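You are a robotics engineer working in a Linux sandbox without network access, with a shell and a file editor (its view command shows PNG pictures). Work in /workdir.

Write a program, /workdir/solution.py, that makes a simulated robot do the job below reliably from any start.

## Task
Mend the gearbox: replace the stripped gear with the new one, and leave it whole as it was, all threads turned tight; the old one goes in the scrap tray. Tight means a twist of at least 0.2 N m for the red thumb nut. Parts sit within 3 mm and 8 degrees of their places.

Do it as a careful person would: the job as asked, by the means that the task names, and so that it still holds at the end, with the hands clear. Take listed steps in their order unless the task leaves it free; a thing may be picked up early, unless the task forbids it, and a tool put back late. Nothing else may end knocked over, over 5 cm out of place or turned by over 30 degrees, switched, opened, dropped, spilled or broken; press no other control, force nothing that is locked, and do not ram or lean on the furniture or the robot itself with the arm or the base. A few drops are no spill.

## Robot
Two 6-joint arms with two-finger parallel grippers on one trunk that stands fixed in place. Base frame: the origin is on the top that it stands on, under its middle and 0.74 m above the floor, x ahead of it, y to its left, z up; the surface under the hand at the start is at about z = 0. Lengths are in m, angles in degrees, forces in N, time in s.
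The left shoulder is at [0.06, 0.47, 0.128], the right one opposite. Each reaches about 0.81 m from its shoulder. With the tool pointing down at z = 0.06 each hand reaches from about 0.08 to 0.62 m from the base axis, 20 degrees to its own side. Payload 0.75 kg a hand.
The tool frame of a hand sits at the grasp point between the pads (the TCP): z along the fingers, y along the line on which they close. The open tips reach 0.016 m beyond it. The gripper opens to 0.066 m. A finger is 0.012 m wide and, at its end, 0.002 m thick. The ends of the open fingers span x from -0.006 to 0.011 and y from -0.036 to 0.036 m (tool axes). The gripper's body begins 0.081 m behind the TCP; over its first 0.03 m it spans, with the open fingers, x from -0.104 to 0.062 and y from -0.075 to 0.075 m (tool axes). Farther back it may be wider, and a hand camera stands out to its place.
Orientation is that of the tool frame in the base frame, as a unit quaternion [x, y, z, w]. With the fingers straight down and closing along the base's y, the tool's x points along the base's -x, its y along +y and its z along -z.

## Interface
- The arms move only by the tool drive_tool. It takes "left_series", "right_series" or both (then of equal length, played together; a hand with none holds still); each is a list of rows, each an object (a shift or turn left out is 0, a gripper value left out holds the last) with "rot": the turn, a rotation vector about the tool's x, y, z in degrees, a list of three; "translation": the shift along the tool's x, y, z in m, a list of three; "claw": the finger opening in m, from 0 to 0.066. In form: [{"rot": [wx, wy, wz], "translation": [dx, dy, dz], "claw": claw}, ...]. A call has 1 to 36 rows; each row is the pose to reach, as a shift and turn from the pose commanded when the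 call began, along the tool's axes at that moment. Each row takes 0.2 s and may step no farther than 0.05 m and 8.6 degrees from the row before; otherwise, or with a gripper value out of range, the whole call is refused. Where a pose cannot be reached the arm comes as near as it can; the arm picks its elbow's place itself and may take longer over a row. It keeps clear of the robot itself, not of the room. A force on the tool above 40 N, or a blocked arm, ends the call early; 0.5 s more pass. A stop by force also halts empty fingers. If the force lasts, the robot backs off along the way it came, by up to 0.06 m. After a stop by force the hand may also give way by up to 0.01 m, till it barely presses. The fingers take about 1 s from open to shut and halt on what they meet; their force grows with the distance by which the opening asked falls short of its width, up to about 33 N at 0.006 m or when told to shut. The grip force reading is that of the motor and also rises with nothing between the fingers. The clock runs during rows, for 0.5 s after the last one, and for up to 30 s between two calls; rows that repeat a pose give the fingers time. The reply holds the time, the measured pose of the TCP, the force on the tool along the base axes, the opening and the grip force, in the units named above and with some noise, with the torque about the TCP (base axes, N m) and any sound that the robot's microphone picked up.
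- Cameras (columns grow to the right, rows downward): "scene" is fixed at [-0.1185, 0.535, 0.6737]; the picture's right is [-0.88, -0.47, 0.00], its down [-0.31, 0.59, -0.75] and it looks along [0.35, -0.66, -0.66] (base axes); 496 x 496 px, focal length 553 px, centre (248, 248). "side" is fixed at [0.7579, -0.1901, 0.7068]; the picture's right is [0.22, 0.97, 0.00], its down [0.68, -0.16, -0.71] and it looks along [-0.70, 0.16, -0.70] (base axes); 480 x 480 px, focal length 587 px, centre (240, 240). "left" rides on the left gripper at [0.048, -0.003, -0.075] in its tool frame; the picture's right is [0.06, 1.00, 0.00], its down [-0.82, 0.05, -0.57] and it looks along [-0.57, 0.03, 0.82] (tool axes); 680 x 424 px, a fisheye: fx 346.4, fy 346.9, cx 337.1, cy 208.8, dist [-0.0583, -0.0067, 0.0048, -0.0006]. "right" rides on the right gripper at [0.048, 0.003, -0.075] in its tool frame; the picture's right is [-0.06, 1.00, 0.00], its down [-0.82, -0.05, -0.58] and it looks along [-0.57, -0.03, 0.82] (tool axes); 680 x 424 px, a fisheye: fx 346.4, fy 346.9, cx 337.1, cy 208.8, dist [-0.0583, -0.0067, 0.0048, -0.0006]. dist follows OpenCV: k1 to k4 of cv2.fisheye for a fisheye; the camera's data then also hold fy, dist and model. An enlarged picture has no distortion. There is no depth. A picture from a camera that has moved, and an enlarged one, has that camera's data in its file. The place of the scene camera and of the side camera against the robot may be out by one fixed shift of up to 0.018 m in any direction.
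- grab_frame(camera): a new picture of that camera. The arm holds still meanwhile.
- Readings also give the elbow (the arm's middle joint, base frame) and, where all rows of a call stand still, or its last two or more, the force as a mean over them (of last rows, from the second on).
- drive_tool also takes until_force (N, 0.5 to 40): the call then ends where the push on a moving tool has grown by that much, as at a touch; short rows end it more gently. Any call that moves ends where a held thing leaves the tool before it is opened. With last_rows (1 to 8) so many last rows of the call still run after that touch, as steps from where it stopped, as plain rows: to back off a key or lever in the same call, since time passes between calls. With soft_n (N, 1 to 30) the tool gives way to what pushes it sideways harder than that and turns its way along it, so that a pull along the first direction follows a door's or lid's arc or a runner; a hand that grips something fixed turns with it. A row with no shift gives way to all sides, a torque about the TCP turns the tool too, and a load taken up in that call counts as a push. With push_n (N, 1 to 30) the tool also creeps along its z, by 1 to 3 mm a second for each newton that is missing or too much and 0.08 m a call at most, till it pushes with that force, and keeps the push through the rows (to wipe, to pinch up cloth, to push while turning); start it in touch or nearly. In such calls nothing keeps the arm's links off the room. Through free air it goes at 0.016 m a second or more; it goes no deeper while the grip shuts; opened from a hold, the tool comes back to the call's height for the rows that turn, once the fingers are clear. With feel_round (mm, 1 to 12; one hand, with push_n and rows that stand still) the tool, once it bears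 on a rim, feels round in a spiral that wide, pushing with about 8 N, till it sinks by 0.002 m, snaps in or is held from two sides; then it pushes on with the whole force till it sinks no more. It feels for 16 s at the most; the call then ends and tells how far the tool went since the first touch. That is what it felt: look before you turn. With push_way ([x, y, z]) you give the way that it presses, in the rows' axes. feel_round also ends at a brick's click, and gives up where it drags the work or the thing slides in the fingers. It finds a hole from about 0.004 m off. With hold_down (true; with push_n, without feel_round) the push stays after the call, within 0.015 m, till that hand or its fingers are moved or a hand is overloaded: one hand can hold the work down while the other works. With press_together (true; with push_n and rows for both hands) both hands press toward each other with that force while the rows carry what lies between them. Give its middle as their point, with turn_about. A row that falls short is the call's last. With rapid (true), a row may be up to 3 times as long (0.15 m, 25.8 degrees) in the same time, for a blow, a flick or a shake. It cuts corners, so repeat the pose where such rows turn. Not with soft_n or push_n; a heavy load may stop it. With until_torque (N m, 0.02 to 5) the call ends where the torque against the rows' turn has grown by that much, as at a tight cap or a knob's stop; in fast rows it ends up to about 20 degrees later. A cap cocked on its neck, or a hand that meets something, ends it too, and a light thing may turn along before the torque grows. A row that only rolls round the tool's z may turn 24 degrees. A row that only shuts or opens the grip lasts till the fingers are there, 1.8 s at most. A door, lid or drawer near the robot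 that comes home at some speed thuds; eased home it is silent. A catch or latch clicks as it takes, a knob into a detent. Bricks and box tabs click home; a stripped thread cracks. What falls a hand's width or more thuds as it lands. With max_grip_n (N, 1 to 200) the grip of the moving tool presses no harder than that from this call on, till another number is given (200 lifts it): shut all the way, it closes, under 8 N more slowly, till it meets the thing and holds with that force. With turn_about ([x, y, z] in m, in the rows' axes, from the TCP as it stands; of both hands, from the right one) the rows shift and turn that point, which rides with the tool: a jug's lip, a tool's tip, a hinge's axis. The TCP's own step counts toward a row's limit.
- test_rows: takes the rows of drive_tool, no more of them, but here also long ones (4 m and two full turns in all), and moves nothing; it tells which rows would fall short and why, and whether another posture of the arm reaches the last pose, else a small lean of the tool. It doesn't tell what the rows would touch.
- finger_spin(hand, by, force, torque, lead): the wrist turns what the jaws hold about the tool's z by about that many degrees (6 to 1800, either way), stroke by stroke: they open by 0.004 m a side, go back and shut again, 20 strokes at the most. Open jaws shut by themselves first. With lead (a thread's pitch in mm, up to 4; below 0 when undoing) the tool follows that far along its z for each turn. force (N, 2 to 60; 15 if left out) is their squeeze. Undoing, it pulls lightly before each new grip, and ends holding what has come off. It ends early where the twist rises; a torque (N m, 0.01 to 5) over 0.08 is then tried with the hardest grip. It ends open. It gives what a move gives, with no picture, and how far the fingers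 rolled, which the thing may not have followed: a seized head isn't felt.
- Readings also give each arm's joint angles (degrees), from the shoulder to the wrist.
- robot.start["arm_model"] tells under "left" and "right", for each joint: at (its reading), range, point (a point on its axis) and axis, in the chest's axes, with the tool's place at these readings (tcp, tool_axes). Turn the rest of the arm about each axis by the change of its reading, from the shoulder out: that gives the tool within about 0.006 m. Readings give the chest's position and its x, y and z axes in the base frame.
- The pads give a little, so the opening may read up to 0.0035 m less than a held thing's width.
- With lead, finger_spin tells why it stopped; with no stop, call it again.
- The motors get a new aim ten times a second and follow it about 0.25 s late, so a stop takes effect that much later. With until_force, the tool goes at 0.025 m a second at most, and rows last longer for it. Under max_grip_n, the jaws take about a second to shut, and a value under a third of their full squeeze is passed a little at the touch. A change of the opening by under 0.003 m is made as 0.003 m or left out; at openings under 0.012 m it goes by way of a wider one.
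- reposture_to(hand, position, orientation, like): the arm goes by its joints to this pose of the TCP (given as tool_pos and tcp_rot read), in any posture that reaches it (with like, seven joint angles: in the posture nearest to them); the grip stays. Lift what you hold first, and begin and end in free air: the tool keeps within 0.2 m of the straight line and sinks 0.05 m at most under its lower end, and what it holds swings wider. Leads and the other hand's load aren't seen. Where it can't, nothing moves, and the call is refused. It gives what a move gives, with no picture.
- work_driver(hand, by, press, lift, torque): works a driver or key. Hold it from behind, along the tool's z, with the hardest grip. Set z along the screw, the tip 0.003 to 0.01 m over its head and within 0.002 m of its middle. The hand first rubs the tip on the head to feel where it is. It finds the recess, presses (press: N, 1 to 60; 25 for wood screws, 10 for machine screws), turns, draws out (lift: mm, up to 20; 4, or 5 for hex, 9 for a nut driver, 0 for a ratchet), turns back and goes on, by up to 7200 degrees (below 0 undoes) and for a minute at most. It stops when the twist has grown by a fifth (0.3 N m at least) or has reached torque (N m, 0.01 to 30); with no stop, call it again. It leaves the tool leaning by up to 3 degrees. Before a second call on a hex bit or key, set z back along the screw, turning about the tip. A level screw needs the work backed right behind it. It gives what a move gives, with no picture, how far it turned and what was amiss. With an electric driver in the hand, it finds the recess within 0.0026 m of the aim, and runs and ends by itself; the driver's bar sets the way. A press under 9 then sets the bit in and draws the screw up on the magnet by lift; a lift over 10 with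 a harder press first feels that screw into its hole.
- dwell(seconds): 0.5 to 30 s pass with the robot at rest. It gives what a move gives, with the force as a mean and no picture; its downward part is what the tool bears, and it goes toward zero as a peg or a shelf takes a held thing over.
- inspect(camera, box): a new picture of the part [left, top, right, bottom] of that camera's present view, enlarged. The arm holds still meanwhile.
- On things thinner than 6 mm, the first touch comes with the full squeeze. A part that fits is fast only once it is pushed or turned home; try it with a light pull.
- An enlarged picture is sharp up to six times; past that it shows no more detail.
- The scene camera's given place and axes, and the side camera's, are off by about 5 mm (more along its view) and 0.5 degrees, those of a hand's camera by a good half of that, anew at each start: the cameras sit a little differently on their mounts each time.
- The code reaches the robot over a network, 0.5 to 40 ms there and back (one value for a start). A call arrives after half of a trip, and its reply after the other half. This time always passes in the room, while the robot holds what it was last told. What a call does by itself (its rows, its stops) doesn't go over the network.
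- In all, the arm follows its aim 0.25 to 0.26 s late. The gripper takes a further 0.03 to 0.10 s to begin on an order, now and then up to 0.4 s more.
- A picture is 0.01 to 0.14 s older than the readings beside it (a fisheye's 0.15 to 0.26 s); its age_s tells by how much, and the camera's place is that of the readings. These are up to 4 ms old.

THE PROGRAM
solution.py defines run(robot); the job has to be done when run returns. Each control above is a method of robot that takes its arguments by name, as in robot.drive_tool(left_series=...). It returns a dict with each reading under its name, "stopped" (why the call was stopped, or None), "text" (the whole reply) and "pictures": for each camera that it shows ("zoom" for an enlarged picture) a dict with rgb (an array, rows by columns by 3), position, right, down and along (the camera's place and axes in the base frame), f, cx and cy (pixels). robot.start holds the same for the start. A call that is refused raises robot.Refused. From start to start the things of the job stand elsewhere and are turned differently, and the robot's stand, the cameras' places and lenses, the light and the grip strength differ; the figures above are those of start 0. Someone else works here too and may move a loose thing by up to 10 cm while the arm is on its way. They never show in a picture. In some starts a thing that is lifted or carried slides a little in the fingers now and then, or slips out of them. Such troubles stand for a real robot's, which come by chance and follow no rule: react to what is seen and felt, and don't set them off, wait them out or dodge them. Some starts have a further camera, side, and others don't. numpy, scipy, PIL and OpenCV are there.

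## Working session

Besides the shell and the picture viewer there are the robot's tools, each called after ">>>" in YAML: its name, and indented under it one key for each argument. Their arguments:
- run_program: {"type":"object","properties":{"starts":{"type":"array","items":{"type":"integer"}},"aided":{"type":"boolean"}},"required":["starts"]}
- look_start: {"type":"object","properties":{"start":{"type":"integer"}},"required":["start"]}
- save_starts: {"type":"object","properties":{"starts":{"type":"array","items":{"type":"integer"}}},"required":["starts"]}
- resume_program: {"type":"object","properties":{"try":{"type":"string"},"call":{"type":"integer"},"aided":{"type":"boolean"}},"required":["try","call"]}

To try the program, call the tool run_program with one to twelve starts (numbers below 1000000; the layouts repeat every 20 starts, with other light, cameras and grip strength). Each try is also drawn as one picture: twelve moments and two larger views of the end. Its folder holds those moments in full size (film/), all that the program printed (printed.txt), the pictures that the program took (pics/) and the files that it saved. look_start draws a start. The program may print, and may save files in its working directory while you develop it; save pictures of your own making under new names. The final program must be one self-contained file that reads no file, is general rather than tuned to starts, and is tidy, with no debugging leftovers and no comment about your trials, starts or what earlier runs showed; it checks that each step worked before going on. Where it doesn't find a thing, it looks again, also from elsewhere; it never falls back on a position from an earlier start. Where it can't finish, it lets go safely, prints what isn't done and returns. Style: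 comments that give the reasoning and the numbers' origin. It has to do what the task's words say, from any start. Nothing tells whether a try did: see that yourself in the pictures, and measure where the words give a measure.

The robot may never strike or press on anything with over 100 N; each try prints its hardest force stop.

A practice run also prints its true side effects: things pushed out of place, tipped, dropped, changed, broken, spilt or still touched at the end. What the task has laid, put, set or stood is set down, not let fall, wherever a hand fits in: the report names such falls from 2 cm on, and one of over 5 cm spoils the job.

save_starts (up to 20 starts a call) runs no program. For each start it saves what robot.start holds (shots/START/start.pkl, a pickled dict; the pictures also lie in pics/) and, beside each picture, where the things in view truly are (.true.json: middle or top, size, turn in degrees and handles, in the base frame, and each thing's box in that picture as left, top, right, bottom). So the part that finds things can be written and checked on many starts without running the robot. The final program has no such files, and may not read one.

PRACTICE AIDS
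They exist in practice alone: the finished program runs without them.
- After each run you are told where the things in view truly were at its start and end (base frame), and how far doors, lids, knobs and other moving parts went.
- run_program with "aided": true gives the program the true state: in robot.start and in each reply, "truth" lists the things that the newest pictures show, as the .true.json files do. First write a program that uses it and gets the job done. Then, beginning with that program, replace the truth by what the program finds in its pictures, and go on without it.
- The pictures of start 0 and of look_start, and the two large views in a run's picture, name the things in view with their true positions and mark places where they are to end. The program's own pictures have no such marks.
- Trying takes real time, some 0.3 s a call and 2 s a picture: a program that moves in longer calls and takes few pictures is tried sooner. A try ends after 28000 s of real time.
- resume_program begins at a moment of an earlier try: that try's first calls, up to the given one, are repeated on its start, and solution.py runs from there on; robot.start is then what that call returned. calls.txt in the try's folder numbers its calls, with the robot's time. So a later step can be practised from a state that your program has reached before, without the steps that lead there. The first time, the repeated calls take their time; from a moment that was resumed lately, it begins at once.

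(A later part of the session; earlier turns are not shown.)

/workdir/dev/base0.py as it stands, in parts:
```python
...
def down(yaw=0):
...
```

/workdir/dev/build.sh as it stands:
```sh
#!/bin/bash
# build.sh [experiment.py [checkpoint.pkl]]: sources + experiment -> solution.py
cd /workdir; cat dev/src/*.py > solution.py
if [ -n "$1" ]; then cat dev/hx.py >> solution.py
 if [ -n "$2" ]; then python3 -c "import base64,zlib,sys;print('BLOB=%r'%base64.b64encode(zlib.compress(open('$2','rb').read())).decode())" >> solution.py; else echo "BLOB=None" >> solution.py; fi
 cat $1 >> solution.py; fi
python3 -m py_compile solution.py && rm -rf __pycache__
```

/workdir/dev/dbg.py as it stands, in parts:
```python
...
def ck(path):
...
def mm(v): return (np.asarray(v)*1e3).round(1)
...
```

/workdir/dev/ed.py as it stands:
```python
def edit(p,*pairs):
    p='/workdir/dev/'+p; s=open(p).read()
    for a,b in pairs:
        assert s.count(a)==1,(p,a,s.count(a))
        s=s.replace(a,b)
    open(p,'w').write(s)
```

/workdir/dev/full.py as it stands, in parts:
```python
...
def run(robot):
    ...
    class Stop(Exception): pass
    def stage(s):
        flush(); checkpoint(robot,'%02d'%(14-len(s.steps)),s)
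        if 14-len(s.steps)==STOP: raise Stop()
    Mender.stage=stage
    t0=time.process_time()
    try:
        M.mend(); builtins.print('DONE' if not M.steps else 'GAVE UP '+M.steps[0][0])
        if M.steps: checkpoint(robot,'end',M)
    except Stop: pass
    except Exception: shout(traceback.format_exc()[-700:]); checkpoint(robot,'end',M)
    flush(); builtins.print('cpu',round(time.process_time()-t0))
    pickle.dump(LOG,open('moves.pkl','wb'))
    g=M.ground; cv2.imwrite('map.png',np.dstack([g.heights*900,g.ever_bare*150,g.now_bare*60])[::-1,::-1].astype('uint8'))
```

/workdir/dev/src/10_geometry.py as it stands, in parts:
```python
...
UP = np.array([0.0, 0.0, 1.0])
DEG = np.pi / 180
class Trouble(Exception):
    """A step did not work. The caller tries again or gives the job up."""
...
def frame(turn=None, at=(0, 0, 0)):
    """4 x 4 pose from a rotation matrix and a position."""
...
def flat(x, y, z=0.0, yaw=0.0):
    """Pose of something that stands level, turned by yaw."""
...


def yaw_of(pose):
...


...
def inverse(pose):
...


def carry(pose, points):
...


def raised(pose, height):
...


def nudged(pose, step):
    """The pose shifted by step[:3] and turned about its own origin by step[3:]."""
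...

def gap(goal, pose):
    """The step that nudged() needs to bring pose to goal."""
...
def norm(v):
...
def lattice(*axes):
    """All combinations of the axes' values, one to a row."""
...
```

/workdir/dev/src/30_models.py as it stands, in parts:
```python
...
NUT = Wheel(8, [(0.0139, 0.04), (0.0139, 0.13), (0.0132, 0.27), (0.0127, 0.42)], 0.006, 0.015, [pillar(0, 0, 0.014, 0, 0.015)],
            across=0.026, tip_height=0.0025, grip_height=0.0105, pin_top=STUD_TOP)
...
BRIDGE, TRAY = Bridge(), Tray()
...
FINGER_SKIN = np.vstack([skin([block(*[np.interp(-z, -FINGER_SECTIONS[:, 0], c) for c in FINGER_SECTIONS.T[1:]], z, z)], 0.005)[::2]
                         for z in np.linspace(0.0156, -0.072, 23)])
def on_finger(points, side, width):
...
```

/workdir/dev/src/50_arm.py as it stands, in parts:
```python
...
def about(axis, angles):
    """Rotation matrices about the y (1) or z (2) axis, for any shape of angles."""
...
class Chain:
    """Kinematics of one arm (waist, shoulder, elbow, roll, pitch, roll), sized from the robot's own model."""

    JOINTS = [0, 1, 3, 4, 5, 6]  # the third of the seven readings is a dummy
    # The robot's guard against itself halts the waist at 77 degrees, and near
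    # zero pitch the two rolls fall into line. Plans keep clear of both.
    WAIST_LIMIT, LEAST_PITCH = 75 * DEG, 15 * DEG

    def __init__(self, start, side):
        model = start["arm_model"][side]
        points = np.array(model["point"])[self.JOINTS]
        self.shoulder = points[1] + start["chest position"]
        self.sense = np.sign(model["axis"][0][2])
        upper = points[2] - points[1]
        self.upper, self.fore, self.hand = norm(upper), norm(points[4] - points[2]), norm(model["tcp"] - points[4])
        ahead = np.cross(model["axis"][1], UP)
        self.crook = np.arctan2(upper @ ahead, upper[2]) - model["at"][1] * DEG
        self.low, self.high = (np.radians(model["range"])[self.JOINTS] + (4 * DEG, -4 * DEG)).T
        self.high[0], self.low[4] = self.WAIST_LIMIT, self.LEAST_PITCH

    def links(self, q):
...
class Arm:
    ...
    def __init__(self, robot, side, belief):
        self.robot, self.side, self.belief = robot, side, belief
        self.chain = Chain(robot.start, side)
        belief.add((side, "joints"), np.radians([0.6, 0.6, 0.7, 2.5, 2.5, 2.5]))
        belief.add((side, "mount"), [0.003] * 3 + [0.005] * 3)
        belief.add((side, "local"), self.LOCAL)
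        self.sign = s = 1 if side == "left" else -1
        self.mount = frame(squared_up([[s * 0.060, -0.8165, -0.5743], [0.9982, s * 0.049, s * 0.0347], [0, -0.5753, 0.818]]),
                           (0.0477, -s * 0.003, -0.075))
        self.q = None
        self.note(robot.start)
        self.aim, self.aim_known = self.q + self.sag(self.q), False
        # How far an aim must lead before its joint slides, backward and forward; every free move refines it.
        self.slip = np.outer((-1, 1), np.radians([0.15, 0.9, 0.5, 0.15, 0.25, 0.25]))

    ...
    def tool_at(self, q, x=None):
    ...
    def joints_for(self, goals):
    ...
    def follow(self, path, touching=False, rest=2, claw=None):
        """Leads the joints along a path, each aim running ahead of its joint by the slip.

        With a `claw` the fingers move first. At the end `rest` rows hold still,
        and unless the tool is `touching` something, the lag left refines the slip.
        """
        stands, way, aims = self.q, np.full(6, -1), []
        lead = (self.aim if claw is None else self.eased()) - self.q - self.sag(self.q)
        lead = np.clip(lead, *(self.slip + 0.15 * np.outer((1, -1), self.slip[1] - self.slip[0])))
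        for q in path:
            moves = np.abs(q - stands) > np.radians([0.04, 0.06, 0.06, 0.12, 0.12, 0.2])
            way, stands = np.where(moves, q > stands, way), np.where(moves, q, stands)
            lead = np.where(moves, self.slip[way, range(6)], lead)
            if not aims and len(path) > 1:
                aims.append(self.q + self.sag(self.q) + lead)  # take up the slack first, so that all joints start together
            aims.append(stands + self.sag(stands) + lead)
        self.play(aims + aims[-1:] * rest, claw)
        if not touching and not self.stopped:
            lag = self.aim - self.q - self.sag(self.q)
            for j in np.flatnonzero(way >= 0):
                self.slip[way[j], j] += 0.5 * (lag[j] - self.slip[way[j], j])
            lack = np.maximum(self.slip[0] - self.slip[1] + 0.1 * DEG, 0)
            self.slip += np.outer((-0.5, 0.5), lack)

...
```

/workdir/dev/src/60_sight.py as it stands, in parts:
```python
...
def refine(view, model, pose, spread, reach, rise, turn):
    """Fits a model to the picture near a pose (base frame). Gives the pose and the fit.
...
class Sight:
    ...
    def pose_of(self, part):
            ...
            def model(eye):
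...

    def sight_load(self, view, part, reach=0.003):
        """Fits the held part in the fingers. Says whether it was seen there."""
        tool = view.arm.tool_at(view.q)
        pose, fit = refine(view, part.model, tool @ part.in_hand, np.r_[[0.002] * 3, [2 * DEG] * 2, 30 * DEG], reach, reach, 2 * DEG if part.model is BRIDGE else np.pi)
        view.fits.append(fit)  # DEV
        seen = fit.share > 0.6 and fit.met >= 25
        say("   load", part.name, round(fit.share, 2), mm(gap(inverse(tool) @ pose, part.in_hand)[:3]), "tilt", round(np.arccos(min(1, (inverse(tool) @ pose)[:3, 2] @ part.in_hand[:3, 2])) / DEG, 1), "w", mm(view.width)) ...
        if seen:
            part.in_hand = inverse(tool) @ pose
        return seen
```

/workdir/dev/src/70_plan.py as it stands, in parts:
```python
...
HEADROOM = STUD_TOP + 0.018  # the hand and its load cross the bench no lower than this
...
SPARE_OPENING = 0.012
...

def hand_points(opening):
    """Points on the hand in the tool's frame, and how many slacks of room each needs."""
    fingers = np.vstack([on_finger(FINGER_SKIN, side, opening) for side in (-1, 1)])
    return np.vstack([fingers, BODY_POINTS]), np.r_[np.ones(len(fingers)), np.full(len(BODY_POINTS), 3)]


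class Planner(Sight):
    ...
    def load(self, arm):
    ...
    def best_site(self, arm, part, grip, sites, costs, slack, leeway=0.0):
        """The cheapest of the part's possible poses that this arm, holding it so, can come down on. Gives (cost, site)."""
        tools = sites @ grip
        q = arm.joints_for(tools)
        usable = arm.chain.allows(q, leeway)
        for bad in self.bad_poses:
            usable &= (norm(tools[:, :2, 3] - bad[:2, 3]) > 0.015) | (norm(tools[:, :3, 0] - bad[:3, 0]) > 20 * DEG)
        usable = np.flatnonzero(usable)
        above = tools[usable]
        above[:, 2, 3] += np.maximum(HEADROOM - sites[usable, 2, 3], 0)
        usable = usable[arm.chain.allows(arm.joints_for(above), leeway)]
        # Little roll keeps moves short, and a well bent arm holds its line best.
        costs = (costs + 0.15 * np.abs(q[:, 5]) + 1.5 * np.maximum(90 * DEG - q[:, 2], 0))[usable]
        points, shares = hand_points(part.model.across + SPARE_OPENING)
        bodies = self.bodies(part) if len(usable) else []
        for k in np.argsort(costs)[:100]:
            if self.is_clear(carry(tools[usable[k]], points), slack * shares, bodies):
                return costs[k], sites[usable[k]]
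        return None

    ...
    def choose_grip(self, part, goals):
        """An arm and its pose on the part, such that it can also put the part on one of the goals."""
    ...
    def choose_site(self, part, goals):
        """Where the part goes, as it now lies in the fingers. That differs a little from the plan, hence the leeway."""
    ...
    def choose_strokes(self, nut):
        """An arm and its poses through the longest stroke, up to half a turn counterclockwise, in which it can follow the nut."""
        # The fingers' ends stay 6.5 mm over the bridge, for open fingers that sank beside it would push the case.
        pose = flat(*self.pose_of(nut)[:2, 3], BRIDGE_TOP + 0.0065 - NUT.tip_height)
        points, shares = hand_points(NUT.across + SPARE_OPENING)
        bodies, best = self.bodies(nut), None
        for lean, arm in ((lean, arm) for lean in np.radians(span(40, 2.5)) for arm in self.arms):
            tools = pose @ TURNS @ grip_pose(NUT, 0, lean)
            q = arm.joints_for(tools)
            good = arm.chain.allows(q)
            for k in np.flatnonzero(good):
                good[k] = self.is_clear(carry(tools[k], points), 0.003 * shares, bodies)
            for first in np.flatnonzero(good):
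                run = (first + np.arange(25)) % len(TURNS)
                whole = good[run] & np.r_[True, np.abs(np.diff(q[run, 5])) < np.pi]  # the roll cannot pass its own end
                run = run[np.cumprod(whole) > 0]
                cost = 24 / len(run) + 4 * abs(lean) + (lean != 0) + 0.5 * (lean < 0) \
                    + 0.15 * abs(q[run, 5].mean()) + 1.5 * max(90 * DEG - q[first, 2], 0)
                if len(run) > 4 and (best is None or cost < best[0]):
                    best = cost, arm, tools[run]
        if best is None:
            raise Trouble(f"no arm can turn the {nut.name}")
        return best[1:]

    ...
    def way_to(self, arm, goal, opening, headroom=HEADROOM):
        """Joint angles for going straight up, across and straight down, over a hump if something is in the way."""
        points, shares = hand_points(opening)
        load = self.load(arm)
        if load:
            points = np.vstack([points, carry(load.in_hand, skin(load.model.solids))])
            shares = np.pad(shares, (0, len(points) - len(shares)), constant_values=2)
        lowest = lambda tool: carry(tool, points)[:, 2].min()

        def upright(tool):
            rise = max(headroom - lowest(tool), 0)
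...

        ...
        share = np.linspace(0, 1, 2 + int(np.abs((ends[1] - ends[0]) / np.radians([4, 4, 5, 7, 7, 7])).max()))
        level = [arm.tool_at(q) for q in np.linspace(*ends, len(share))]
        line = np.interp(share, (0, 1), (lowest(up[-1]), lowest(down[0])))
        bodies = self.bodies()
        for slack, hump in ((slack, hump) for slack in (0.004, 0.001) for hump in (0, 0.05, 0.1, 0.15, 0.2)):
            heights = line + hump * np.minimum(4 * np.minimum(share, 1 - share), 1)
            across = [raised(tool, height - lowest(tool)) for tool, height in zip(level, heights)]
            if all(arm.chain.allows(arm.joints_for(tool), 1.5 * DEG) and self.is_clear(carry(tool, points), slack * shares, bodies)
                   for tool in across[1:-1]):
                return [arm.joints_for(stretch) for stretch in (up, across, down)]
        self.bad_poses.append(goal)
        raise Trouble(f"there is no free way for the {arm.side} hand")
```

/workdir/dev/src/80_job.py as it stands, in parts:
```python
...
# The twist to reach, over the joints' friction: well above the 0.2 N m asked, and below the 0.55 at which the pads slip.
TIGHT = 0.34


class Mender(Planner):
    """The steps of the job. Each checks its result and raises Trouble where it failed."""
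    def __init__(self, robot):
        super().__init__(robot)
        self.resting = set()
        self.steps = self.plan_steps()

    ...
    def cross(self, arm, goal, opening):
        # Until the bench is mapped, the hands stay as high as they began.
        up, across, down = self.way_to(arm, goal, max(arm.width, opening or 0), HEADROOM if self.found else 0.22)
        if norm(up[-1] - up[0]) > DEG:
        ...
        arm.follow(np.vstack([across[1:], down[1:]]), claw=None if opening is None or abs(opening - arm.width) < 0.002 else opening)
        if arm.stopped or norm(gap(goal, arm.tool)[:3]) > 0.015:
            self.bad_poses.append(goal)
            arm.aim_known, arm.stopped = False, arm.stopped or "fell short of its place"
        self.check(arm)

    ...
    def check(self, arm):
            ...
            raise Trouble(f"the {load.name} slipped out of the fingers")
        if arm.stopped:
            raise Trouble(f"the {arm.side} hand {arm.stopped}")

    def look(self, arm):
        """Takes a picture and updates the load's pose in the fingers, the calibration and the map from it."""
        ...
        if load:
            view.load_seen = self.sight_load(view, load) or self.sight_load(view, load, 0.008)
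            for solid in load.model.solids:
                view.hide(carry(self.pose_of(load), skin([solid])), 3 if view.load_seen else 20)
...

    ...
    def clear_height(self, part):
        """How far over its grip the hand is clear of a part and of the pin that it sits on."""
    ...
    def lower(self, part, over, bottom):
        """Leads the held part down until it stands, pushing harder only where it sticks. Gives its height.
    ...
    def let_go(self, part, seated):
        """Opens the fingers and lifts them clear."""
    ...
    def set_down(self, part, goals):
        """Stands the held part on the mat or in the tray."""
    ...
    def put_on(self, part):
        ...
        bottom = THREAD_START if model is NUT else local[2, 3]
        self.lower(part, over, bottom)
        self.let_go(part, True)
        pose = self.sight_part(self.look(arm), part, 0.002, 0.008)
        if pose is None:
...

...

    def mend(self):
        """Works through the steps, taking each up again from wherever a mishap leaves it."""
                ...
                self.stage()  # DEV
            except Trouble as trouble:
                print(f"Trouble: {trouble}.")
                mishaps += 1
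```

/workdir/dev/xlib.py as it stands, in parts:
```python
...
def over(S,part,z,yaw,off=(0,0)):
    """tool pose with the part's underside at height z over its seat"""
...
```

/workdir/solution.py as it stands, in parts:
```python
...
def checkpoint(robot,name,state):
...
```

```bash
cd /workdir/dev; cat > /tmp/e.py <<'E'
exec(open('/workdir/dev/ed.py').read())
edit('src/50_arm.py',
('''    # The robot's guard against itself halts the waist at 77 degrees, and near
    # zero pitch the two rolls fall into line. Plans keep clear of both.
    WAIST_LIMIT, LEAST_PITCH = 75 * DEG, 15 * DEG
''','''    # The robot's guard against itself halts the waist at 77 degrees and the elbow
    # from 154, and near zero pitch the two rolls fall into line. Plans keep clear of all three.
    WAIST_LIMIT, ELBOW_LIMIT, LEAST_PITCH = 75 * DEG, 148 * DEG, 15 * DEG
'''),
('''        self.high[0], self.low[4] = self.WAIST_LIMIT, self.LEAST_PITCH
''','''        self.high[0], self.high[2], self.low[4] = self.WAIST_LIMIT, self.ELBOW_LIMIT, self.LEAST_PITCH
'''),
('''        stands, way, aims = self.q, np.full(6, -1), []
''','''        self.goal, stands, way, aims = self.tool_at(path[-1]), self.q, np.full(6, -1), []
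'''),
('''        self.q = None
''','''        self.q = self.goal = None
'''))
edit('src/60_sight.py',
('''    def sight_load(self, view, part, reach=0.003):
        """Fits the held part in the fingers. Says whether it was seen there."""
        tool = view.arm.tool_at(view.q)
        pose, fit = refine(view, part.model, tool @ part.in_hand, np.r_[[0.002] * 3, [2 * DEG] * 2, 30 * DEG], reach, reach, 2 * DEG if part.model is BRIDGE else np.pi)
        view.fits.append(fit)  # DEV
        seen = fit.share > 0.6 and fit.met >= 25
''','''    def sight_load(self, view, part):
        """Fits the held part in the fingers, where it may have slid or tipped about the closing line. Says whether it was seen."""
        tool, pivot = view.arm.tool, frame(at=carry(part.in_hand, part.model.grip_height * UP))
        finds = []
        for tip, reach in [(0, 0.003), (0, 0.008)] + [(tip * way, 0.005) for tip in (7, 14, 21, 28) for way in (1, -1)]:
            guess = tool @ pivot @ frame(about(1, tip * DEG)) @ inverse(pivot) @ part.in_hand
            finds.append(refine(view, part.model, guess, np.r_[[0.002] * 3, [3 * DEG] * 2, 30 * DEG], reach, reach,
                                2 * DEG if part.model is BRIDGE else np.pi))
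            if finds[-1][1].share > 0.85:
                break
        pose, fit = max(finds, key=lambda find: find[1].share * (find[1].met >= 25))
        view.fits.append(fit)  # DEV
        seen = fit.share > 0.6 and fit.met >= 25
'''),
('"w", mm(view.width))','"w", mm(view.width), len(finds))'))
edit('src/70_plan.py',
('''def hand_points(opening):
    """Points on the hand in the tool's frame, and how many slacks of room each needs."""
    fingers = np.vstack([on_finger(FINGER_SKIN, side, opening) for side in (-1, 1)])
''','''def hand_points(*openings):
    """Points on the hand in the tool's frame, with the fingers at each opening, and how many slacks of room each needs."""
    fingers = np.vstack([on_finger(FINGER_SKIN, side, opening) for side in (-1, 1) for opening in openings])
'''),
('hand_points(part.model.across + SPARE_OPENING)','hand_points(part.model.across, part.model.across + SPARE_OPENING)'),
('hand_points(NUT.across + SPARE_OPENING)','hand_points(NUT.across, NUT.across + SPARE_OPENING)'),
('''        """Joint angles for going straight up, across and straight down, over a hump if something is in the way."""
        points, shares = hand_points(opening)
''','''        """Joint angles for going straight up, across and straight down. Where something is in the way, the hand goes over or before it."""
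        points, shares = hand_points(arm.width, opening or arm.width)
'''),
('''        level = [arm.tool_at(q) for q in np.linspace(*ends, len(share))]
        line = np.interp(share, (0, 1), (lowest(up[-1]), lowest(down[0])))
        bodies = self.bodies()
        for slack, hump in ((slack, hump) for slack in (0.004, 0.001) for hump in (0, 0.05, 0.1, 0.15, 0.2)):
            heights = line + hump * np.minimum(4 * np.minimum(share, 1 - share), 1)
            across = [raised(tool, height - lowest(tool)) for tool, height in zip(level, heights)]
            if all(''','''        line = np.interp(share, (0, 1), (lowest(up[-1]), lowest(down[0])))
        level = [raised(tool, height - lowest(tool)) for tool, height in zip(map(arm.tool_at, np.linspace(*ends, len(share))), line)]
        nearest, bodies = min(up[-1][0, 3], down[0][0, 3]), self.bodies()
        for slack, hump, pull, steep in lattice((0.004, 0.001), (0, 0.05, 0.1, 0.15, 0.2), (0, 1), (4, 100)):
            corners = [nudged(tool, weight * np.r_[pull * min(nearest - tool[0, 3], 0), 0, hump, 0, 0, 0])
                       for tool, weight in zip(level, np.minimum(steep * np.minimum(share, 1 - share), 1))]
            across = [nudged(a, gap(b, a) * t) for a, b in zip(corners, corners[1:])
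                      for t in np.linspace(0, 1, 1 + int(norm(gap(b, a)[:3]) / 0.045), endpoint=False)] + corners[-1:]
            if all('''))
edit('src/80_job.py',
('self.way_to(arm, goal, max(arm.width, opening or 0), HEADROOM','self.way_to(arm, goal, opening, HEADROOM'),
('''        if arm.stopped or norm(gap(goal, arm.tool)[:3]) > 0.015:
            self.bad_poses.append(goal)
            arm.aim_known, arm.stopped = False, arm.stopped or "fell short of its place"
''','''        if not arm.stopped and norm(gap(goal, arm.tool)[:3]) > 0.015:
            arm.aim_known, arm.stopped = False, "fell short of its place"
'''),
('''        if arm.stopped:
            raise Trouble(f"the {arm.side} hand {arm.stopped}")
''','''        if arm.stopped:
            self.bad_poses.append(arm.goal)
            raise Trouble(f"the {arm.side} hand {arm.stopped}")
'''),
('''            view.load_seen = self.sight_load(view, load) or self.sight_load(view, load, 0.008)
''','''            upright = load.in_hand[:3, 2]
            view.load_seen = self.sight_load(view, load)
            if upright @ load.in_hand[:3, 2] < np.cos(4 * DEG):
                raise Trouble(f"the {load.name} has tipped in the fingers")  # the hand needs another pose for it
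'''),
('''        self.lower(part, over, bottom)
        self.let_go(part, True)
''','''        if self.lower(part, over, bottom) > bottom + 0.008:
            self.bad_poses.append(arm.tool)
            arm.line(over(model.pin_top + 0.008), 0.004, touching=True)
            raise Trouble(f"the {part.name} sticks on its way down")
        self.let_go(part, True)
'''),
('''            except Trouble as trouble:
                print(f"Trouble: {trouble}.")
                mishaps += 1
''','''            except (Trouble, self.robot.Refused) as trouble:
                print(f"Trouble: {trouble}.")
                mishaps += 1
'''),
('''        self.resting = set()
''','''        self.robot, self.resting = robot, set()
'''))
E
python3 /tmp/e.py; cd ..; cat > /tmp/plan.py <<'E'
exec(open('/workdir/dev/dbg.py').read())
def lean(t): return round(np.degrees(np.arccos(-t[2,2])))
def sim(path):
    M=ck(path); out=[]
    for a in M.arms: a.chain.high[2]=Chain.ELBOW_LIMIT; a.width=0.04
    def move(part,goals):
        t=time.time(); plan=M.choose_grip(part,goals(part))
        if not plan: out.append(part.name+':NOGRIP'); raise Trouble('x')
        arm,tool=plan; pose=M.pose_of(part)
        try: M.way_to(arm,raised(tool,M.clear_height(part)),0.04)
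        except Trouble: out.append('NOWAY1')
        arm.q=arm.joints_for(raised(tool,0.03)); part.in_hand=inverse(tool)@pose; part.hand=arm; part.seated=False
        site=M.choose_site(part,goals(part))
        if site is None: out.append(part.name+':NOSITE'); raise Trouble('x')
        t2=site@inverse(part.in_hand)
        try: M.way_to(arm,raised(t2,0.055),None)
        except Trouble: out.append('NOWAY2')
        arm.q=arm.joints_for(raised(t2,0.03)); part.hand=None; part.seated=goals==M.seat_sites; part.pose=flat(*site[:3,3],yaw_of(site))
        out.append(f'{part.name[:3]}{arm.side[0]}{lean(tool)}'+('(%.0fs)'%(time.time()-t) if time.time()-t>2 else ''))
    try:
        for n in M.nuts:
            a,T=M.choose_strokes(n); out.append(f'S{a.side[0]}{lean(T[0])}/{(len(T)-1)*7.5:.0f}'); move(n,M.parking_sites)
        for p in (M.bridge,M.output,M.middle): move(p,M.parking_sites)
        move(M.old,M.tray_sites)
        for p in (M.new,M.middle,M.output,M.bridge,*M.nuts): move(p,M.seat_sites)
    except Trouble as t: out.append('FAIL '+str(t))
    print(path.split('/')[1],' '.join(out),flush=True)
for p in sys.argv[1:]: sim(p)
E
cp /tmp/plan.py dev/plan.py; (python3 dev/plan.py runs/031_start{21,27,29,30,31,32}/ck_01.pkl &  python3 dev/plan.py runs/031_start{35,36}/ck_01.pkl runs/030_start{22,23,24,28}/ck_01.pkl; wait)
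```

```text
031_start21 Sl0/180 firl0 Sr15/120 secr7 bril6 outl7 midl5(2s) strl2 newl35 midl5 outl7 bril5 firl0 secr7
031_start35 Sl0/180 firl0 Sr0/180 secr0(2s) bril0 outl0 midl0 strl0 newr15 midl0 outl0 bril0 firl0 secr0
031_start27 Sl10/90 firl7 Sr0/180 secr0 brir10 outr2 midr7 strl20 newr20 midr7 outr2 brir10 firl7 secr0
031_start36 Sl0/180 firl0 Sr0/180 secr0 brir0 outr0 midl0 strl0 newr7 midl0 outr0 brir0 firl0 secr0
031_start29 Sr0/180 firl0 Sr0/180 secr0(2s) brir0 outr0 midr0 strl0 newr2 midr0 outr0 brir0 firl0 secr0
030_start22 Sl0/180 firl0 Sr0/180 secr0 brir0 outr0 midr0 strl0 newr0 midr0 outr0 brir0 firl0 secr0
031_start30 Sl0/180 firl0 Sr0/180 secr0 brir0 outr0 midr0 strl3 newr0 midr0 outr0 brir0 firl0 secr0
030_start23 Sl0/180 firl0 Sr0/180 secr0 bril0(2s) outr0 midl0 strl0 newr7 midl0 outr0 bril0 firl0 secr0
031_start31 Sl15/98 firl10 Sr5/150 secr2 brir15 outr5 midr10 strl20 newr20 midr10 outr5 brir15 firl10 secr2
030_start24 Sl0/180 firl0 Sr0/180 secr0 bril0(3s) outr0 midl0(2s) strl0 newr2 midr0 outr0 bril0 firl0 secr0
031_start32 Sr27/75 firl22 Sr15/98 secr10 brir35(3s) outr13(2s) midr22(2s) strr20 newr20 midr22 outr13 brir35 firl22 secr10
030_start28 Sl10/105 firl7 Sr2/135 secr2 brir15 outr5 midr10 strl20 newr43 midr10 outr5 brir15 firl7 secr2
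```

```bash
cd /workdir/dev; cat > /tmp/e.py <<'E'
exec(open('/workdir/dev/ed.py').read())
s=open('/workdir/dev/src/80_job.py').read()
i=s.index('    def mend(self):')
s=s[:i]+'''    def persist(self, action, arguments=()):
        """Runs an action, and takes it up again from wherever a mishap leaves it. Says whether it got done."""
        for _ in range(TRIES):
            try:
                action(*arguments)
                self.bad_poses.clear()
                return True
            except (Trouble, self.robot.Refused) as trouble:
                print(f"Trouble: {trouble}.")
        return False

    def mend(self):
        while self.steps and self.persist(*self.steps[0][1:]):
            self.steps.pop(0)
            self.stage()  # DEV

    def free_hands(self):
        for part in self.parts:
            if part.hand:
                self.set_down(part, self.parking_sites)

    def lay_down(self, part):
        """The last resort for a held part: straight down, 6 mm at a time, until it bears on something."""
        arm, before = part.hand, np.inf
        while before - arm.tool[2, 3] > 0.002:
            before = arm.tool[2, 3]
            arm.line(raised(arm.tool, -0.006), touching=True)
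        self.let_go(part, False)

    def give_up(self):
        if not self.persist(self.free_hands):
            for part in self.parts:
                if part.hand:
                    self.persist(self.lay_down, (part,))
        self.persist(self.withdraw)
        print("Not done: " + "; ".join(step[0] for step in self.steps[:-1] or self.steps) + ".")


def run(robot):
    mender = Mender(robot)
    mender.mend()
    if mender.steps:
        mender.give_up()
    else:
        print("The gearbox has its new gear and is shut tight; the stripped gear is in the scrap tray.")
'''
s=s.replace('TIGHT = 0.34\n','TIGHT = 0.34\nTRIES = 8  # for each step\n')
open('/workdir/dev/src/80_job.py','w').write(s)
edit('full.py',("if M.steps: checkpoint(robot,'end',M)","if M.steps: checkpoint(robot,'end',M); M.give_up()"))
E
python3 /tmp/e.py; cd ..; dev/build.sh /workdir/dev/full.py; grep -c "def run" solution.py
```

```text
2
```

>>> run_program:
  starts: [20,25,26,33,34,37,38,39,32,41]

```text
start 20: the program ran to its end; ended at 997 s after 509 calls; force stops 0; side effects: none; picture: runs/033_start20/film.png
truly, at the start (base frame, m): new gear middle [0.281, -0.282, 0.011], turned -120.0 degrees; middle gear middle [0.25, -0.052, 0.042], turned -90.0 degrees; output gear middle [0.25, -0.088, 0.053], turned -90.0 degrees; bearing bridge middle [0.25, -0.05, 0.07], turned -90.0 degrees; red thumb nut middle [0.25, 0.034, 0.081], turned -90.0 degrees; red thumb nut middle [0.25, -0.134, 0.081], turned -90.0 degrees; stripped gear middle [0.25, -0.016, 0.031], turned -90.0 degrees; scrap tray top [0.233, 0.209, 0.004], turned -72.0 degrees; leaflet middle [0.47, -0.124, 0.133], turned -86.0 degrees; gearbox case middle [0.281, -0.05, 0.05], turned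 -90.0 degrees; scrap tray middle [0.233, 0.209, 0.015], turned -72.0 degrees
truly, at the end (base frame, m): new gear middle [0.25, -0.016, 0.031], turned -92.0 degrees; middle gear middle [0.25, -0.052, 0.042], turned -68.0 degrees; output gear middle [0.25, -0.088, 0.053], turned -116.0 degrees; bearing bridge middle [0.25, -0.05, 0.069], turned -90.0 degrees; red thumb nut middle [0.25, 0.034, 0.081], turned -128.0 degrees; red thumb nut middle [0.25, -0.134, 0.081], turned -120.0 degrees; stripped gear middle [0.234, 0.209, 0.015], turned -75.0 degrees; scrap tray top [0.233, 0.209, 0.004], turned -72.0 degrees; scrap tray middle [0.233, 0.209, 0.015], turned -72.0 degrees; parts bin middle [0.5, 0.5, 0.043], turned -92.0 degrees; hex bolt middle [0.469, -0.63, 0.009], turned -87.0 degrees; parts bin middle [0.5, -0.6, 0.043], turned -88.0 degrees; leaflet middle [0.47, -0.124, 0.133], turned -86.0 degrees
[325] TROUBLE the output gear has tipped in the fingers
DONE
cpu 50

start 25: the program ran to its end; ended at 993 s after 497 calls; force stops 0; side effects: none; picture: runs/033_start25/film.png
truly, at the start (base frame, m): new gear middle [0.292, -0.244, 0.011], turned 29.0 degrees; middle gear middle [0.25, -0.052, 0.042], turned -90.0 degrees; output gear middle [0.25, -0.088, 0.053], turned -90.0 degrees; bearing bridge middle [0.25, -0.05, 0.07], turned -90.0 degrees; red thumb nut middle [0.25, 0.034, 0.081], turned -90.0 degrees; red thumb nut middle [0.25, -0.134, 0.081], turned -90.0 degrees; stripped gear middle [0.25, -0.016, 0.031], turned -90.0 degrees; scrap tray top [0.261, 0.246, 0.004], turned -73.0 degrees; scrap tray middle [0.261, 0.246, 0.015], turned -73.0 degrees; gearbox case middle [0.281, -0.05, 0.05], turned -90.0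 degrees; leaflet middle [0.494, -0.003, 0.133], turned -88.0 degrees
truly, at the end (base frame, m): new gear middle [0.25, -0.016, 0.031], turned 56.0 degrees; middle gear middle [0.25, -0.052, 0.042], turned -113.0 degrees; output gear middle [0.25, -0.088, 0.053], turned -83.0 degrees; bearing bridge middle [0.25, -0.05, 0.069], turned -91.0 degrees; red thumb nut middle [0.251, 0.034, 0.081], turned -112.0 degrees; red thumb nut middle [0.249, -0.134, 0.081], turned -126.0 degrees; stripped gear middle [0.26, 0.245, 0.015], turned -68.0 degrees; scrap tray top [0.261, 0.246, 0.004], turned -73.0 degrees; scrap tray middle [0.261, 0.246, 0.015], turned -73.0 degrees; parts bin middle [0.5, 0.5, 0.043], turned -92.0 degrees; parts bin middle [0.5, -0.6, 0.043], turned -88.0 degrees
[335] TROUBLE the fingers do not get down round the bridge
DONE
cpu 48

start 26: the program ran to its end; ended at 996 s after 490 calls; force stops 0; side effects: none; picture: runs/033_start26/film.png
truly, at the start (base frame, m): new gear middle [0.249, -0.255, 0.011], turned -145.0 degrees; middle gear middle [0.2, -0.002, 0.042], turned -90.0 degrees; output gear middle [0.2, -0.038, 0.053], turned -90.0 degrees; bearing bridge middle [0.2, 0.0, 0.07], turned -90.0 degrees; red thumb nut middle [0.2, 0.084, 0.081], turned -90.0 degrees; red thumb nut middle [0.2, -0.084, 0.081], turned -90.0 degrees; stripped gear middle [0.2, 0.034, 0.031], turned -90.0 degrees; scrap tray top [0.209, 0.286, 0.004], turned -79.0 degrees; leaflet middle [0.453, -0.068, 0.133], turned -86.0 degrees; scrap tray middle [0.209, 0.286, 0.015], turned -79.0 degrees; gearbox case middle [0.231, 0.0, 0.05], turned -90.0 degrees; parts bin middle [0.45, 0.55, 0.043], turned -92.0 degrees; limit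 switch middle [0.377, 0.595, 0.013], turned -90.0 degrees
truly, at the end (base frame, m): new gear middle [0.2, 0.035, 0.031], turned -114.0 degrees; middle gear middle [0.2, -0.001, 0.042], turned -83.0 degrees; output gear middle [0.2, -0.037, 0.053], turned -111.0 degrees; bearing bridge middle [0.2, 0.0, 0.069], turned -90.0 degrees; red thumb nut middle [0.2, 0.084, 0.081], turned -180.0 degrees; red thumb nut middle [0.2, -0.084, 0.081], turned -120.0 degrees; stripped gear middle [0.209, 0.286, 0.015], turned -68.0 degrees; scrap tray top [0.21, 0.286, 0.004], turned -79.0 degrees; scrap tray middle [0.21, 0.286, 0.015], turned -79.0 degrees; hex bolt middle [0.438, -0.516, 0.009], turned -90.0 degrees; limit switch middle [0.377, 0.595, 0.013], turned -90.0 degrees; hex bolt middle [0.419, -0.58, 0.009], turned -87.0 degrees; parts bin middle [0.45, -0.55, 0.043], turned -88.0 degrees; hex bolt middle [0.46, -0.516, 0.009], turned -86.0 degrees; parts bin middle [0.45, 0.55, 0.043], turned -92.0 degrees; hex bolt middle [0.526, -0.514, 0.009], turned -89.0 degrees
[303] TROUBLE the output gear slipped out of the fingers
DONE
cpu 48

start 33: the program ran to its end; ended at 1006 s after 496 calls; force stops 0; side effects: none; picture: runs/033_start33/film.png
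truly, at the start (base frame, m): new gear middle [0.326, -0.234, 0.011], turned -116.0 degrees; middle gear middle [0.35, -0.052, 0.042], turned -90.0 degrees; output gear middle [0.35, -0.088, 0.053], turned -90.0 degrees; bearing bridge middle [0.35, -0.05, 0.07], turned -90.0 degrees; red thumb nut middle [0.35, 0.034, 0.081], turned -90.0 degrees; red thumb nut middle [0.35, -0.134, 0.081], turned -90.0 degrees; stripped gear middle [0.35, -0.016, 0.031], turned -90.0 degrees; scrap tray top [0.276, 0.212, 0.004], turned -87.0 degrees; gearbox case middle [0.381, -0.05, 0.05], turned -90.0 degrees; scrap tray middle [0.276, 0.212, 0.015], turned -87.0 degrees; leaflet middle [0.583, 0.023, 0.133], turned -89.0 degrees
truly, at the end (base frame, m): new gear middle [0.35, -0.016, 0.031], turned -104.0 degrees; middle gear middle [0.35, -0.052, 0.042], turned -93.0 degrees; output gear middle [0.35, -0.088, 0.053], turned -99.0 degrees; bearing bridge middle [0.35, -0.05, 0.069], turned -91.0 degrees; red thumb nut middle [0.351, 0.034, 0.081], turned -163.0 degrees; red thumb nut middle [0.349, -0.134, 0.081], turned -128.0 degrees; stripped gear middle [0.279, 0.215, 0.015], turned 138.0 degrees; scrap tray top [0.276, 0.212, 0.004], turned -87.0 degrees; scrap tray middle [0.276, 0.212, 0.015], turned -87.0 degrees; parts bin middle [0.6, 0.5, 0.043], turned -92.0 degrees; hex bolt middle [0.61, -0.566, 0.009], turned -86.0 degrees; parts bin middle [0.6, -0.6, 0.043], turned -88.0 degrees
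DONE
cpu 46

start 34: the program ran to its end; ended at 1197 s after 530 calls; force stops 0; side effects: none; picture: runs/033_start34/film.png
truly, at the start (base frame, m): new gear middle [0.215, -0.277, 0.011], turned 58.0 degrees; middle gear middle [0.15, -0.052, 0.042], turned -90.0 degrees; output gear middle [0.15, -0.088, 0.053], turned -90.0 degrees; bearing bridge middle [0.15, -0.05, 0.07], turned -90.0 degrees; red thumb nut middle [0.15, 0.034, 0.081], turned -90.0 degrees; red thumb nut middle [0.15, -0.134, 0.081], turned -90.0 degrees; stripped gear middle [0.15, -0.016, 0.031], turned -90.0 degrees; scrap tray top [0.161, 0.251, 0.004], turned -84.0 degrees; leaflet middle [0.403, -0.063, 0.133], turned -88.0 degrees; gearbox case middle [0.181, -0.05, 0.05], turned -90.0 degrees; scrap tray middle [0.161, 0.251, 0.015], turned -84.0 degrees
truly, at the end (base frame, m): new gear middle [0.15, -0.016, 0.031], turned 19.0 degrees; middle gear middle [0.15, -0.052, 0.042], turned -91.0 degrees; output gear middle [0.15, -0.088, 0.053], turned -46.0 degrees; bearing bridge middle [0.15, -0.05, 0.069], turned -91.0 degrees; red thumb nut middle [0.15, 0.034, 0.081], turned -135.0 degrees; red thumb nut middle [0.15, -0.134, 0.081], turned -164.0 degrees; stripped gear middle [0.161, 0.253, 0.015], turned 134.0 degrees; scrap tray top [0.161, 0.251, 0.004], turned -84.0 degrees; limit switch middle [0.328, 0.545, 0.013], turned -90.0 degrees; parts bin middle [0.4, 0.5, 0.043], turned -92.0 degrees; parts bin middle [0.4, -0.6, 0.043], turned -88.0 degrees; scrap tray middle [0.161, 0.251, 0.015], turned -84.0 degrees; hex bolt middle [0.369, -0.63, 0.009], turned -87.0 degrees; leaflet middle [0.403, -0.063, 0.133], turned -88.0 degrees
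[117] TROUBLE the first nut has tipped in the fingers
DONE
cpu 45

start 37: the program ran to its end; ended at 956 s after 466 calls; force stops 0; side effects: none; picture: runs/033_start37/film.png
truly, at the start (base frame, m): new gear middle [0.311, -0.231, 0.011], turned -19.0 degrees; middle gear middle [0.2, -0.002, 0.042], turned -90.0 degrees; output gear middle [0.2, -0.038, 0.053], turned -90.0 degrees; bearing bridge middle [0.2, 0.0, 0.07], turned -90.0 degrees; red thumb nut middle [0.2, 0.084, 0.081], turned -90.0 degrees; red thumb nut middle [0.2, -0.084, 0.081], turned -90.0 degrees; stripped gear middle [0.2, 0.034, 0.031], turned -90.0 degrees; scrap tray top [0.231, 0.303, 0.004], turned -93.0 degrees; gearbox case middle [0.231, 0.0, 0.05], turned -90.0 degrees; leaflet middle [0.46, 0.076, 0.133], turned -92.0 degrees; scrap tray middle [0.231, 0.303, 0.015], turned -93.0 degrees; limit switch middle [0.375, 0.51, 0.013], turned -93.0 degrees
truly, at the end (base frame, m): new gear middle [0.2, 0.034, 0.031], turned 13.0 degrees; middle gear middle [0.2, -0.002, 0.042], turned -83.0 degrees; output gear middle [0.2, -0.038, 0.053], turned -91.0 degrees; bearing bridge middle [0.2, 0.0, 0.069], turned -90.0 degrees; red thumb nut middle [0.2, 0.084, 0.081], turned -139.0 degrees; red thumb nut middle [0.199, -0.084, 0.081], turned -174.0 degrees; stripped gear middle [0.235, 0.304, 0.015], turned -59.0 degrees; scrap tray top [0.231, 0.303, 0.004], turned -93.0 degrees; scrap tray middle [0.231, 0.303, 0.015], turned -93.0 degrees; hex bolt middle [0.437, -0.517, 0.009], turned -90.0 degrees; parts bin middle [0.45, 0.55, 0.043], turned -92.0 degrees; parts bin middle [0.45, -0.55, 0.043], turned -88.0 degrees; hex bolt middle [0.46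, -0.516, 0.009], turned -86.0 degrees; hex bolt middle [0.526, -0.514, 0.009], turned -89.0 degrees
DONE
cpu 45

start 38: the program ran to its end; ended at 446 s after 196 calls; force stops 0; side effects: none; picture: runs/033_start38/film.png
truly, at the start (base frame, m): new gear middle [0.211, -0.153, 0.011], turned 7.0 degrees; middle gear middle [0.25, -0.002, 0.042], turned -90.0 degrees; output gear middle [0.25, -0.038, 0.053], turned -90.0 degrees; bearing bridge middle [0.25, 0.0, 0.07], turned -90.0 degrees; red thumb nut middle [0.25, 0.084, 0.081], turned -90.0 degrees; red thumb nut middle [0.25, -0.084, 0.081], turned -90.0 degrees; stripped gear middle [0.25, 0.034, 0.031], turned -90.0 degrees; scrap tray top [0.276, 0.252, 0.004], turned -63.0 degrees; scrap tray middle [0.276, 0.252, 0.015], turned -63.0 degrees; leaflet middle [0.509, 0.016, 0.133], turned -92.0 degrees; gearbox case middle [0.281, 0.0, 0.05], turned -90.0 degrees; limit switch middle [0.425, 0.51, 0.013], turned -93.0 degrees; parts bin middle [0.5, 0.55, 0.043], turned -92.0 degrees; limit switch middle [0.428, 0.595, 0.013], turned -90.0 degrees
truly, at the end (base frame, m): new gear middle [0.211, -0.153, 0.011], turned 7.0 degrees; middle gear middle [0.25, -0.003, 0.042], turned -90.0 degrees; output gear middle [0.305, -0.101, 0.019], turned -144.0 degrees; bearing bridge middle [0.142, -0.199, 0.005], turned -60.0 degrees; red thumb nut middle [0.159, 0.161, 0.008], turned -96.0 degrees; red thumb nut middle [0.302, -0.178, 0.008], turned -125.0 degrees; stripped gear middle [0.25, 0.033, 0.031], turned -90.0 degrees; scrap tray top [0.276, 0.252, 0.004], turned -63.0 degrees; scrap tray middle [0.276, 0.252, 0.015], turned -63.0 degrees; limit switch middle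 [0.428, 0.595, 0.013], turned -90.0 degrees; hex bolt middle [0.487, -0.517, 0.009], turned -90.0 degrees; hex bolt middle [0.469, -0.58, 0.009], turned -87.0 degrees; parts bin middle [0.5, -0.55, 0.043], turned -88.0 degrees; hex bolt middle [0.51, -0.516, 0.009], turned -86.0 degrees; parts bin middle [0.5, 0.55, 0.043], turned -92.0 degrees; hex bolt middle [0.576, -0.514, 0.009], turned -89.0 degrees
[191] TROUBLE the output gear slipped out of the fingers
[195] TROUBLE no hand can take the output gear
[195] TROUBLE no hand can take the output gear
[195] TROUBLE no hand can take the output gear
[195] TROUBLE no hand can take the output gear
[195] TROUBLE no hand can take the output gear
[195] TROUBLE no hand can take the output gear
[195] TROUBLE no hand can take the output gear
GAVE UP take the output gear off
cpu 40

start 39: the program ran to its end; ended at 967 s after 463 calls; force stops 0; side effects: none; picture: runs/033_start39/film.png
truly, at the start (base frame, m): new gear middle [0.229, -0.307, 0.011], turned -119.0 degrees; middle gear middle [0.2, -0.102, 0.042], turned -90.0 degrees; output gear middle [0.2, -0.138, 0.053], turned -90.0 degrees; bearing bridge middle [0.2, -0.1, 0.07], turned -90.0 degrees; red thumb nut middle [0.2, -0.016, 0.081], turned -90.0 degrees; red thumb nut middle [0.2, -0.184, 0.081], turned -90.0 degrees; stripped gear middle [0.2, -0.066, 0.031], turned -90.0 degrees; scrap tray top [0.246, 0.138, 0.004], turned -97.0 degrees; gearbox case middle [0.231, -0.1, 0.05], turned -90.0 degrees; scrap tray middle [0.246, 0.138, 0.015], turned -97.0 degrees; leaflet middle [0.447, -0.171, 0.133], turned -93.0 degrees
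truly, at the end (base frame, m): new gear middle [0.2, -0.065, 0.031], turned -92.0 degrees; middle gear middle [0.2, -0.101, 0.042], turned -83.0 degrees; output gear middle [0.2, -0.138, 0.053], turned -91.0 degrees; bearing bridge middle [0.2, -0.1, 0.069], turned -90.0 degrees; red thumb nut middle [0.2, -0.016, 0.081], turned -166.0 degrees; red thumb nut middle [0.2, -0.184, 0.081], turned -130.0 degrees; stripped gear middle [0.247, 0.137, 0.015], turned 164.0 degrees; scrap tray top [0.246, 0.138, 0.004], turned -97.0 degrees; parts bin middle [0.45, 0.45, 0.043], turned -92.0 degrees; parts bin middle [0.45, -0.65, 0.043], turned -88.0 degrees; leaflet middle [0.447, -0.171, 0.133], turned -93.0 degrees; hex bolt middle [0.419, -0.68, 0.009], turned -87.0 degrees; scrap tray middle [0.246, 0.138, 0.015], turned -97.0 degrees; gearbox case middle [0.231, -0.1, 0.05], turned -90.0 degrees
DONE
cpu 52

start 32: the program ran to its end; ended at 639 s after 222 calls; force stops 0; side effects: none; picture: runs/033_start32/film.png
truly, at the start (base frame, m): new gear middle [0.12, -0.255, 0.011], turned 164.0 degrees; middle gear middle [0.1, -0.102, 0.042], turned -90.0 degrees; output gear middle [0.1, -0.138, 0.053], turned -90.0 degrees; bearing bridge middle [0.1, -0.1, 0.07], turned -90.0 degrees; red thumb nut middle [0.1, -0.016, 0.081], turned -90.0 degrees; red thumb nut middle [0.1, -0.184, 0.081], turned -90.0 degrees; stripped gear middle [0.1, -0.066, 0.031], turned -90.0 degrees; scrap tray top [0.182, 0.135, 0.004], turned -96.0 degrees; parts bin middle [0.35, 0.45, 0.043], turned -92.0 degrees; limit switch middle [0.421, 0.406, 0.013], turned -89.0 degrees; limit switch middle [0.334, 0.41, 0.013], turned -94.0 degrees; limit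 switch middle [0.277, 0.495, 0.013], turned -90.0 degrees; limit switch middle [0.275, 0.41, 0.013], turned -93.0 degrees; leaflet middle [0.36, -0.117, 0.133], turned -91.0 degrees; gearbox case middle [0.131, -0.1, 0.05], turned -90.0 degrees; scrap tray middle [0.182, 0.135, 0.015], turned -96.0 degrees
truly, at the end (base frame, m): new gear middle [0.12, -0.255, 0.011], turned 164.0 degrees; middle gear middle [0.1, -0.102, 0.042], turned -90.0 degrees; output gear middle [0.1, -0.138, 0.053], turned -90.0 degrees; bearing bridge middle [0.1, -0.1, 0.07], turned -90.0 degrees; red thumb nut middle [0.08, 0.08, 0.008], turned -35.0 degrees; red thumb nut middle [0.199, -0.28, 0.008], turned -35.0 degrees; stripped gear middle [0.1, -0.066, 0.031], turned -90.0 degrees; scrap tray top [0.182, 0.135, 0.004], turned -96.0 degrees; limit switch middle [0.277, 0.495, 0.013], turned -90.0 degrees; parts bin middle [0.35, 0.45, 0.043], turned -92.0 degrees; hex bolt middle [0.338, -0.616, 0.009], turned -90.0 degrees; parts bin middle [0.35, -0.65, 0.043], turned -88.0 degrees; hex bolt middle [0.319, -0.68, 0.009], turned -87.0 degrees; leaflet middle [0.36, -0.117, 0.133], turned -91.0 degrees; scrap tray middle [0.182, 0.135, 0.015], turned -96.0 degrees
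[220] TROUBLE no hand can take the bridge
[220] TROUBLE no hand can take the bridge
[220] TROUBLE no hand can take the bridge
[220] TROUBLE no hand can take the bridge
[220] TROUBLE no hand can take the bridge
[220] TROUBLE no hand can take the bridge
[220] TROUBLE no hand can take the bridge
[220] TROUBLE no hand can take the bridge
GAVE UP take the bridge off
cpu 33

start 41: the program ran to its end; ended at 1215 s after 526 calls; force stops 0; side effects: none; picture: runs/033_start41/film.png
truly, at the start (base frame, m): new gear middle [0.083, -0.117, 0.011], turned 14.0 degrees; middle gear middle [0.15, 0.048, 0.042], turned -90.0 degrees; output gear middle [0.15, 0.012, 0.053], turned -90.0 degrees; bearing bridge middle [0.15, 0.05, 0.07], turned -90.0 degrees; red thumb nut middle [0.15, 0.134, 0.081], turned -90.0 degrees; red thumb nut middle [0.15, -0.034, 0.081], turned -90.0 degrees; stripped gear middle [0.15, 0.084, 0.031], turned -90.0 degrees; scrap tray top [0.093, 0.277, 0.004], turned -73.0 degrees; parts bin middle [0.4, -0.5, 0.043], turned -88.0 degrees; hex bolt middle [0.388, -0.466, 0.009], turned -90.0 degrees; hex bolt middle [0.41, -0.466, 0.009], turned -86.0 degrees; hex bolt middle [0.369, -0.53, 0.009], turned -87.0 degrees; hex bolt middle [0.476, -0.464, 0.009], turned -89.0 degrees; limit switch middle [0.325, 0.56, 0.013], turned -93.0 degrees; parts bin middle [0.4, 0.6, 0.043], turned -92.0 degrees; parts bin middle [0.4, -0.8, 0.043], turned -92.0 degrees
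truly, at the end (base frame, m): new gear middle [0.15, 0.084, 0.031], turned 20.0 degrees; middle gear middle [0.15, 0.048, 0.042], turned -83.0 degrees; output gear middle [0.15, 0.012, 0.053], turned -99.0 degrees; bearing bridge middle [0.15, 0.05, 0.069], turned -91.0 degrees; red thumb nut middle [0.151, 0.134, 0.081], turned -178.0 degrees; red thumb nut middle [0.149, -0.034, 0.081], turned -148.0 degrees; stripped gear middle [0.093, 0.277, 0.015], turned -135.0 degrees; scrap tray top [0.093, 0.277, 0.004], turned -73.0 degrees; hex bolt middle [0.388, -0.466, 0.009], turned -90.0 degrees; parts bin middle [0.4, -0.5, 0.043], turned -88.0 degrees; hex bolt middle [0.369, -0.53, 0.009], turned -87.0 degrees; limit switch middle [0.325, 0.56, 0.013], turned -93.0 degrees; hex bolt middle [0.41, -0.466, 0.009], turned -86.0 degrees; parts bin middle [0.4, 0.6, 0.043], turned -92.0 degrees; hex bolt middle [0.476, -0.464, 0.009], turned -89.0 degrees; scrap tray middle [0.093, 0.277, 0.015], turned -73.0 degrees
[264] TROUBLE the new gear is not where it was
[287] TROUBLE the new gear needs another grip
DONE
cpu 47
```

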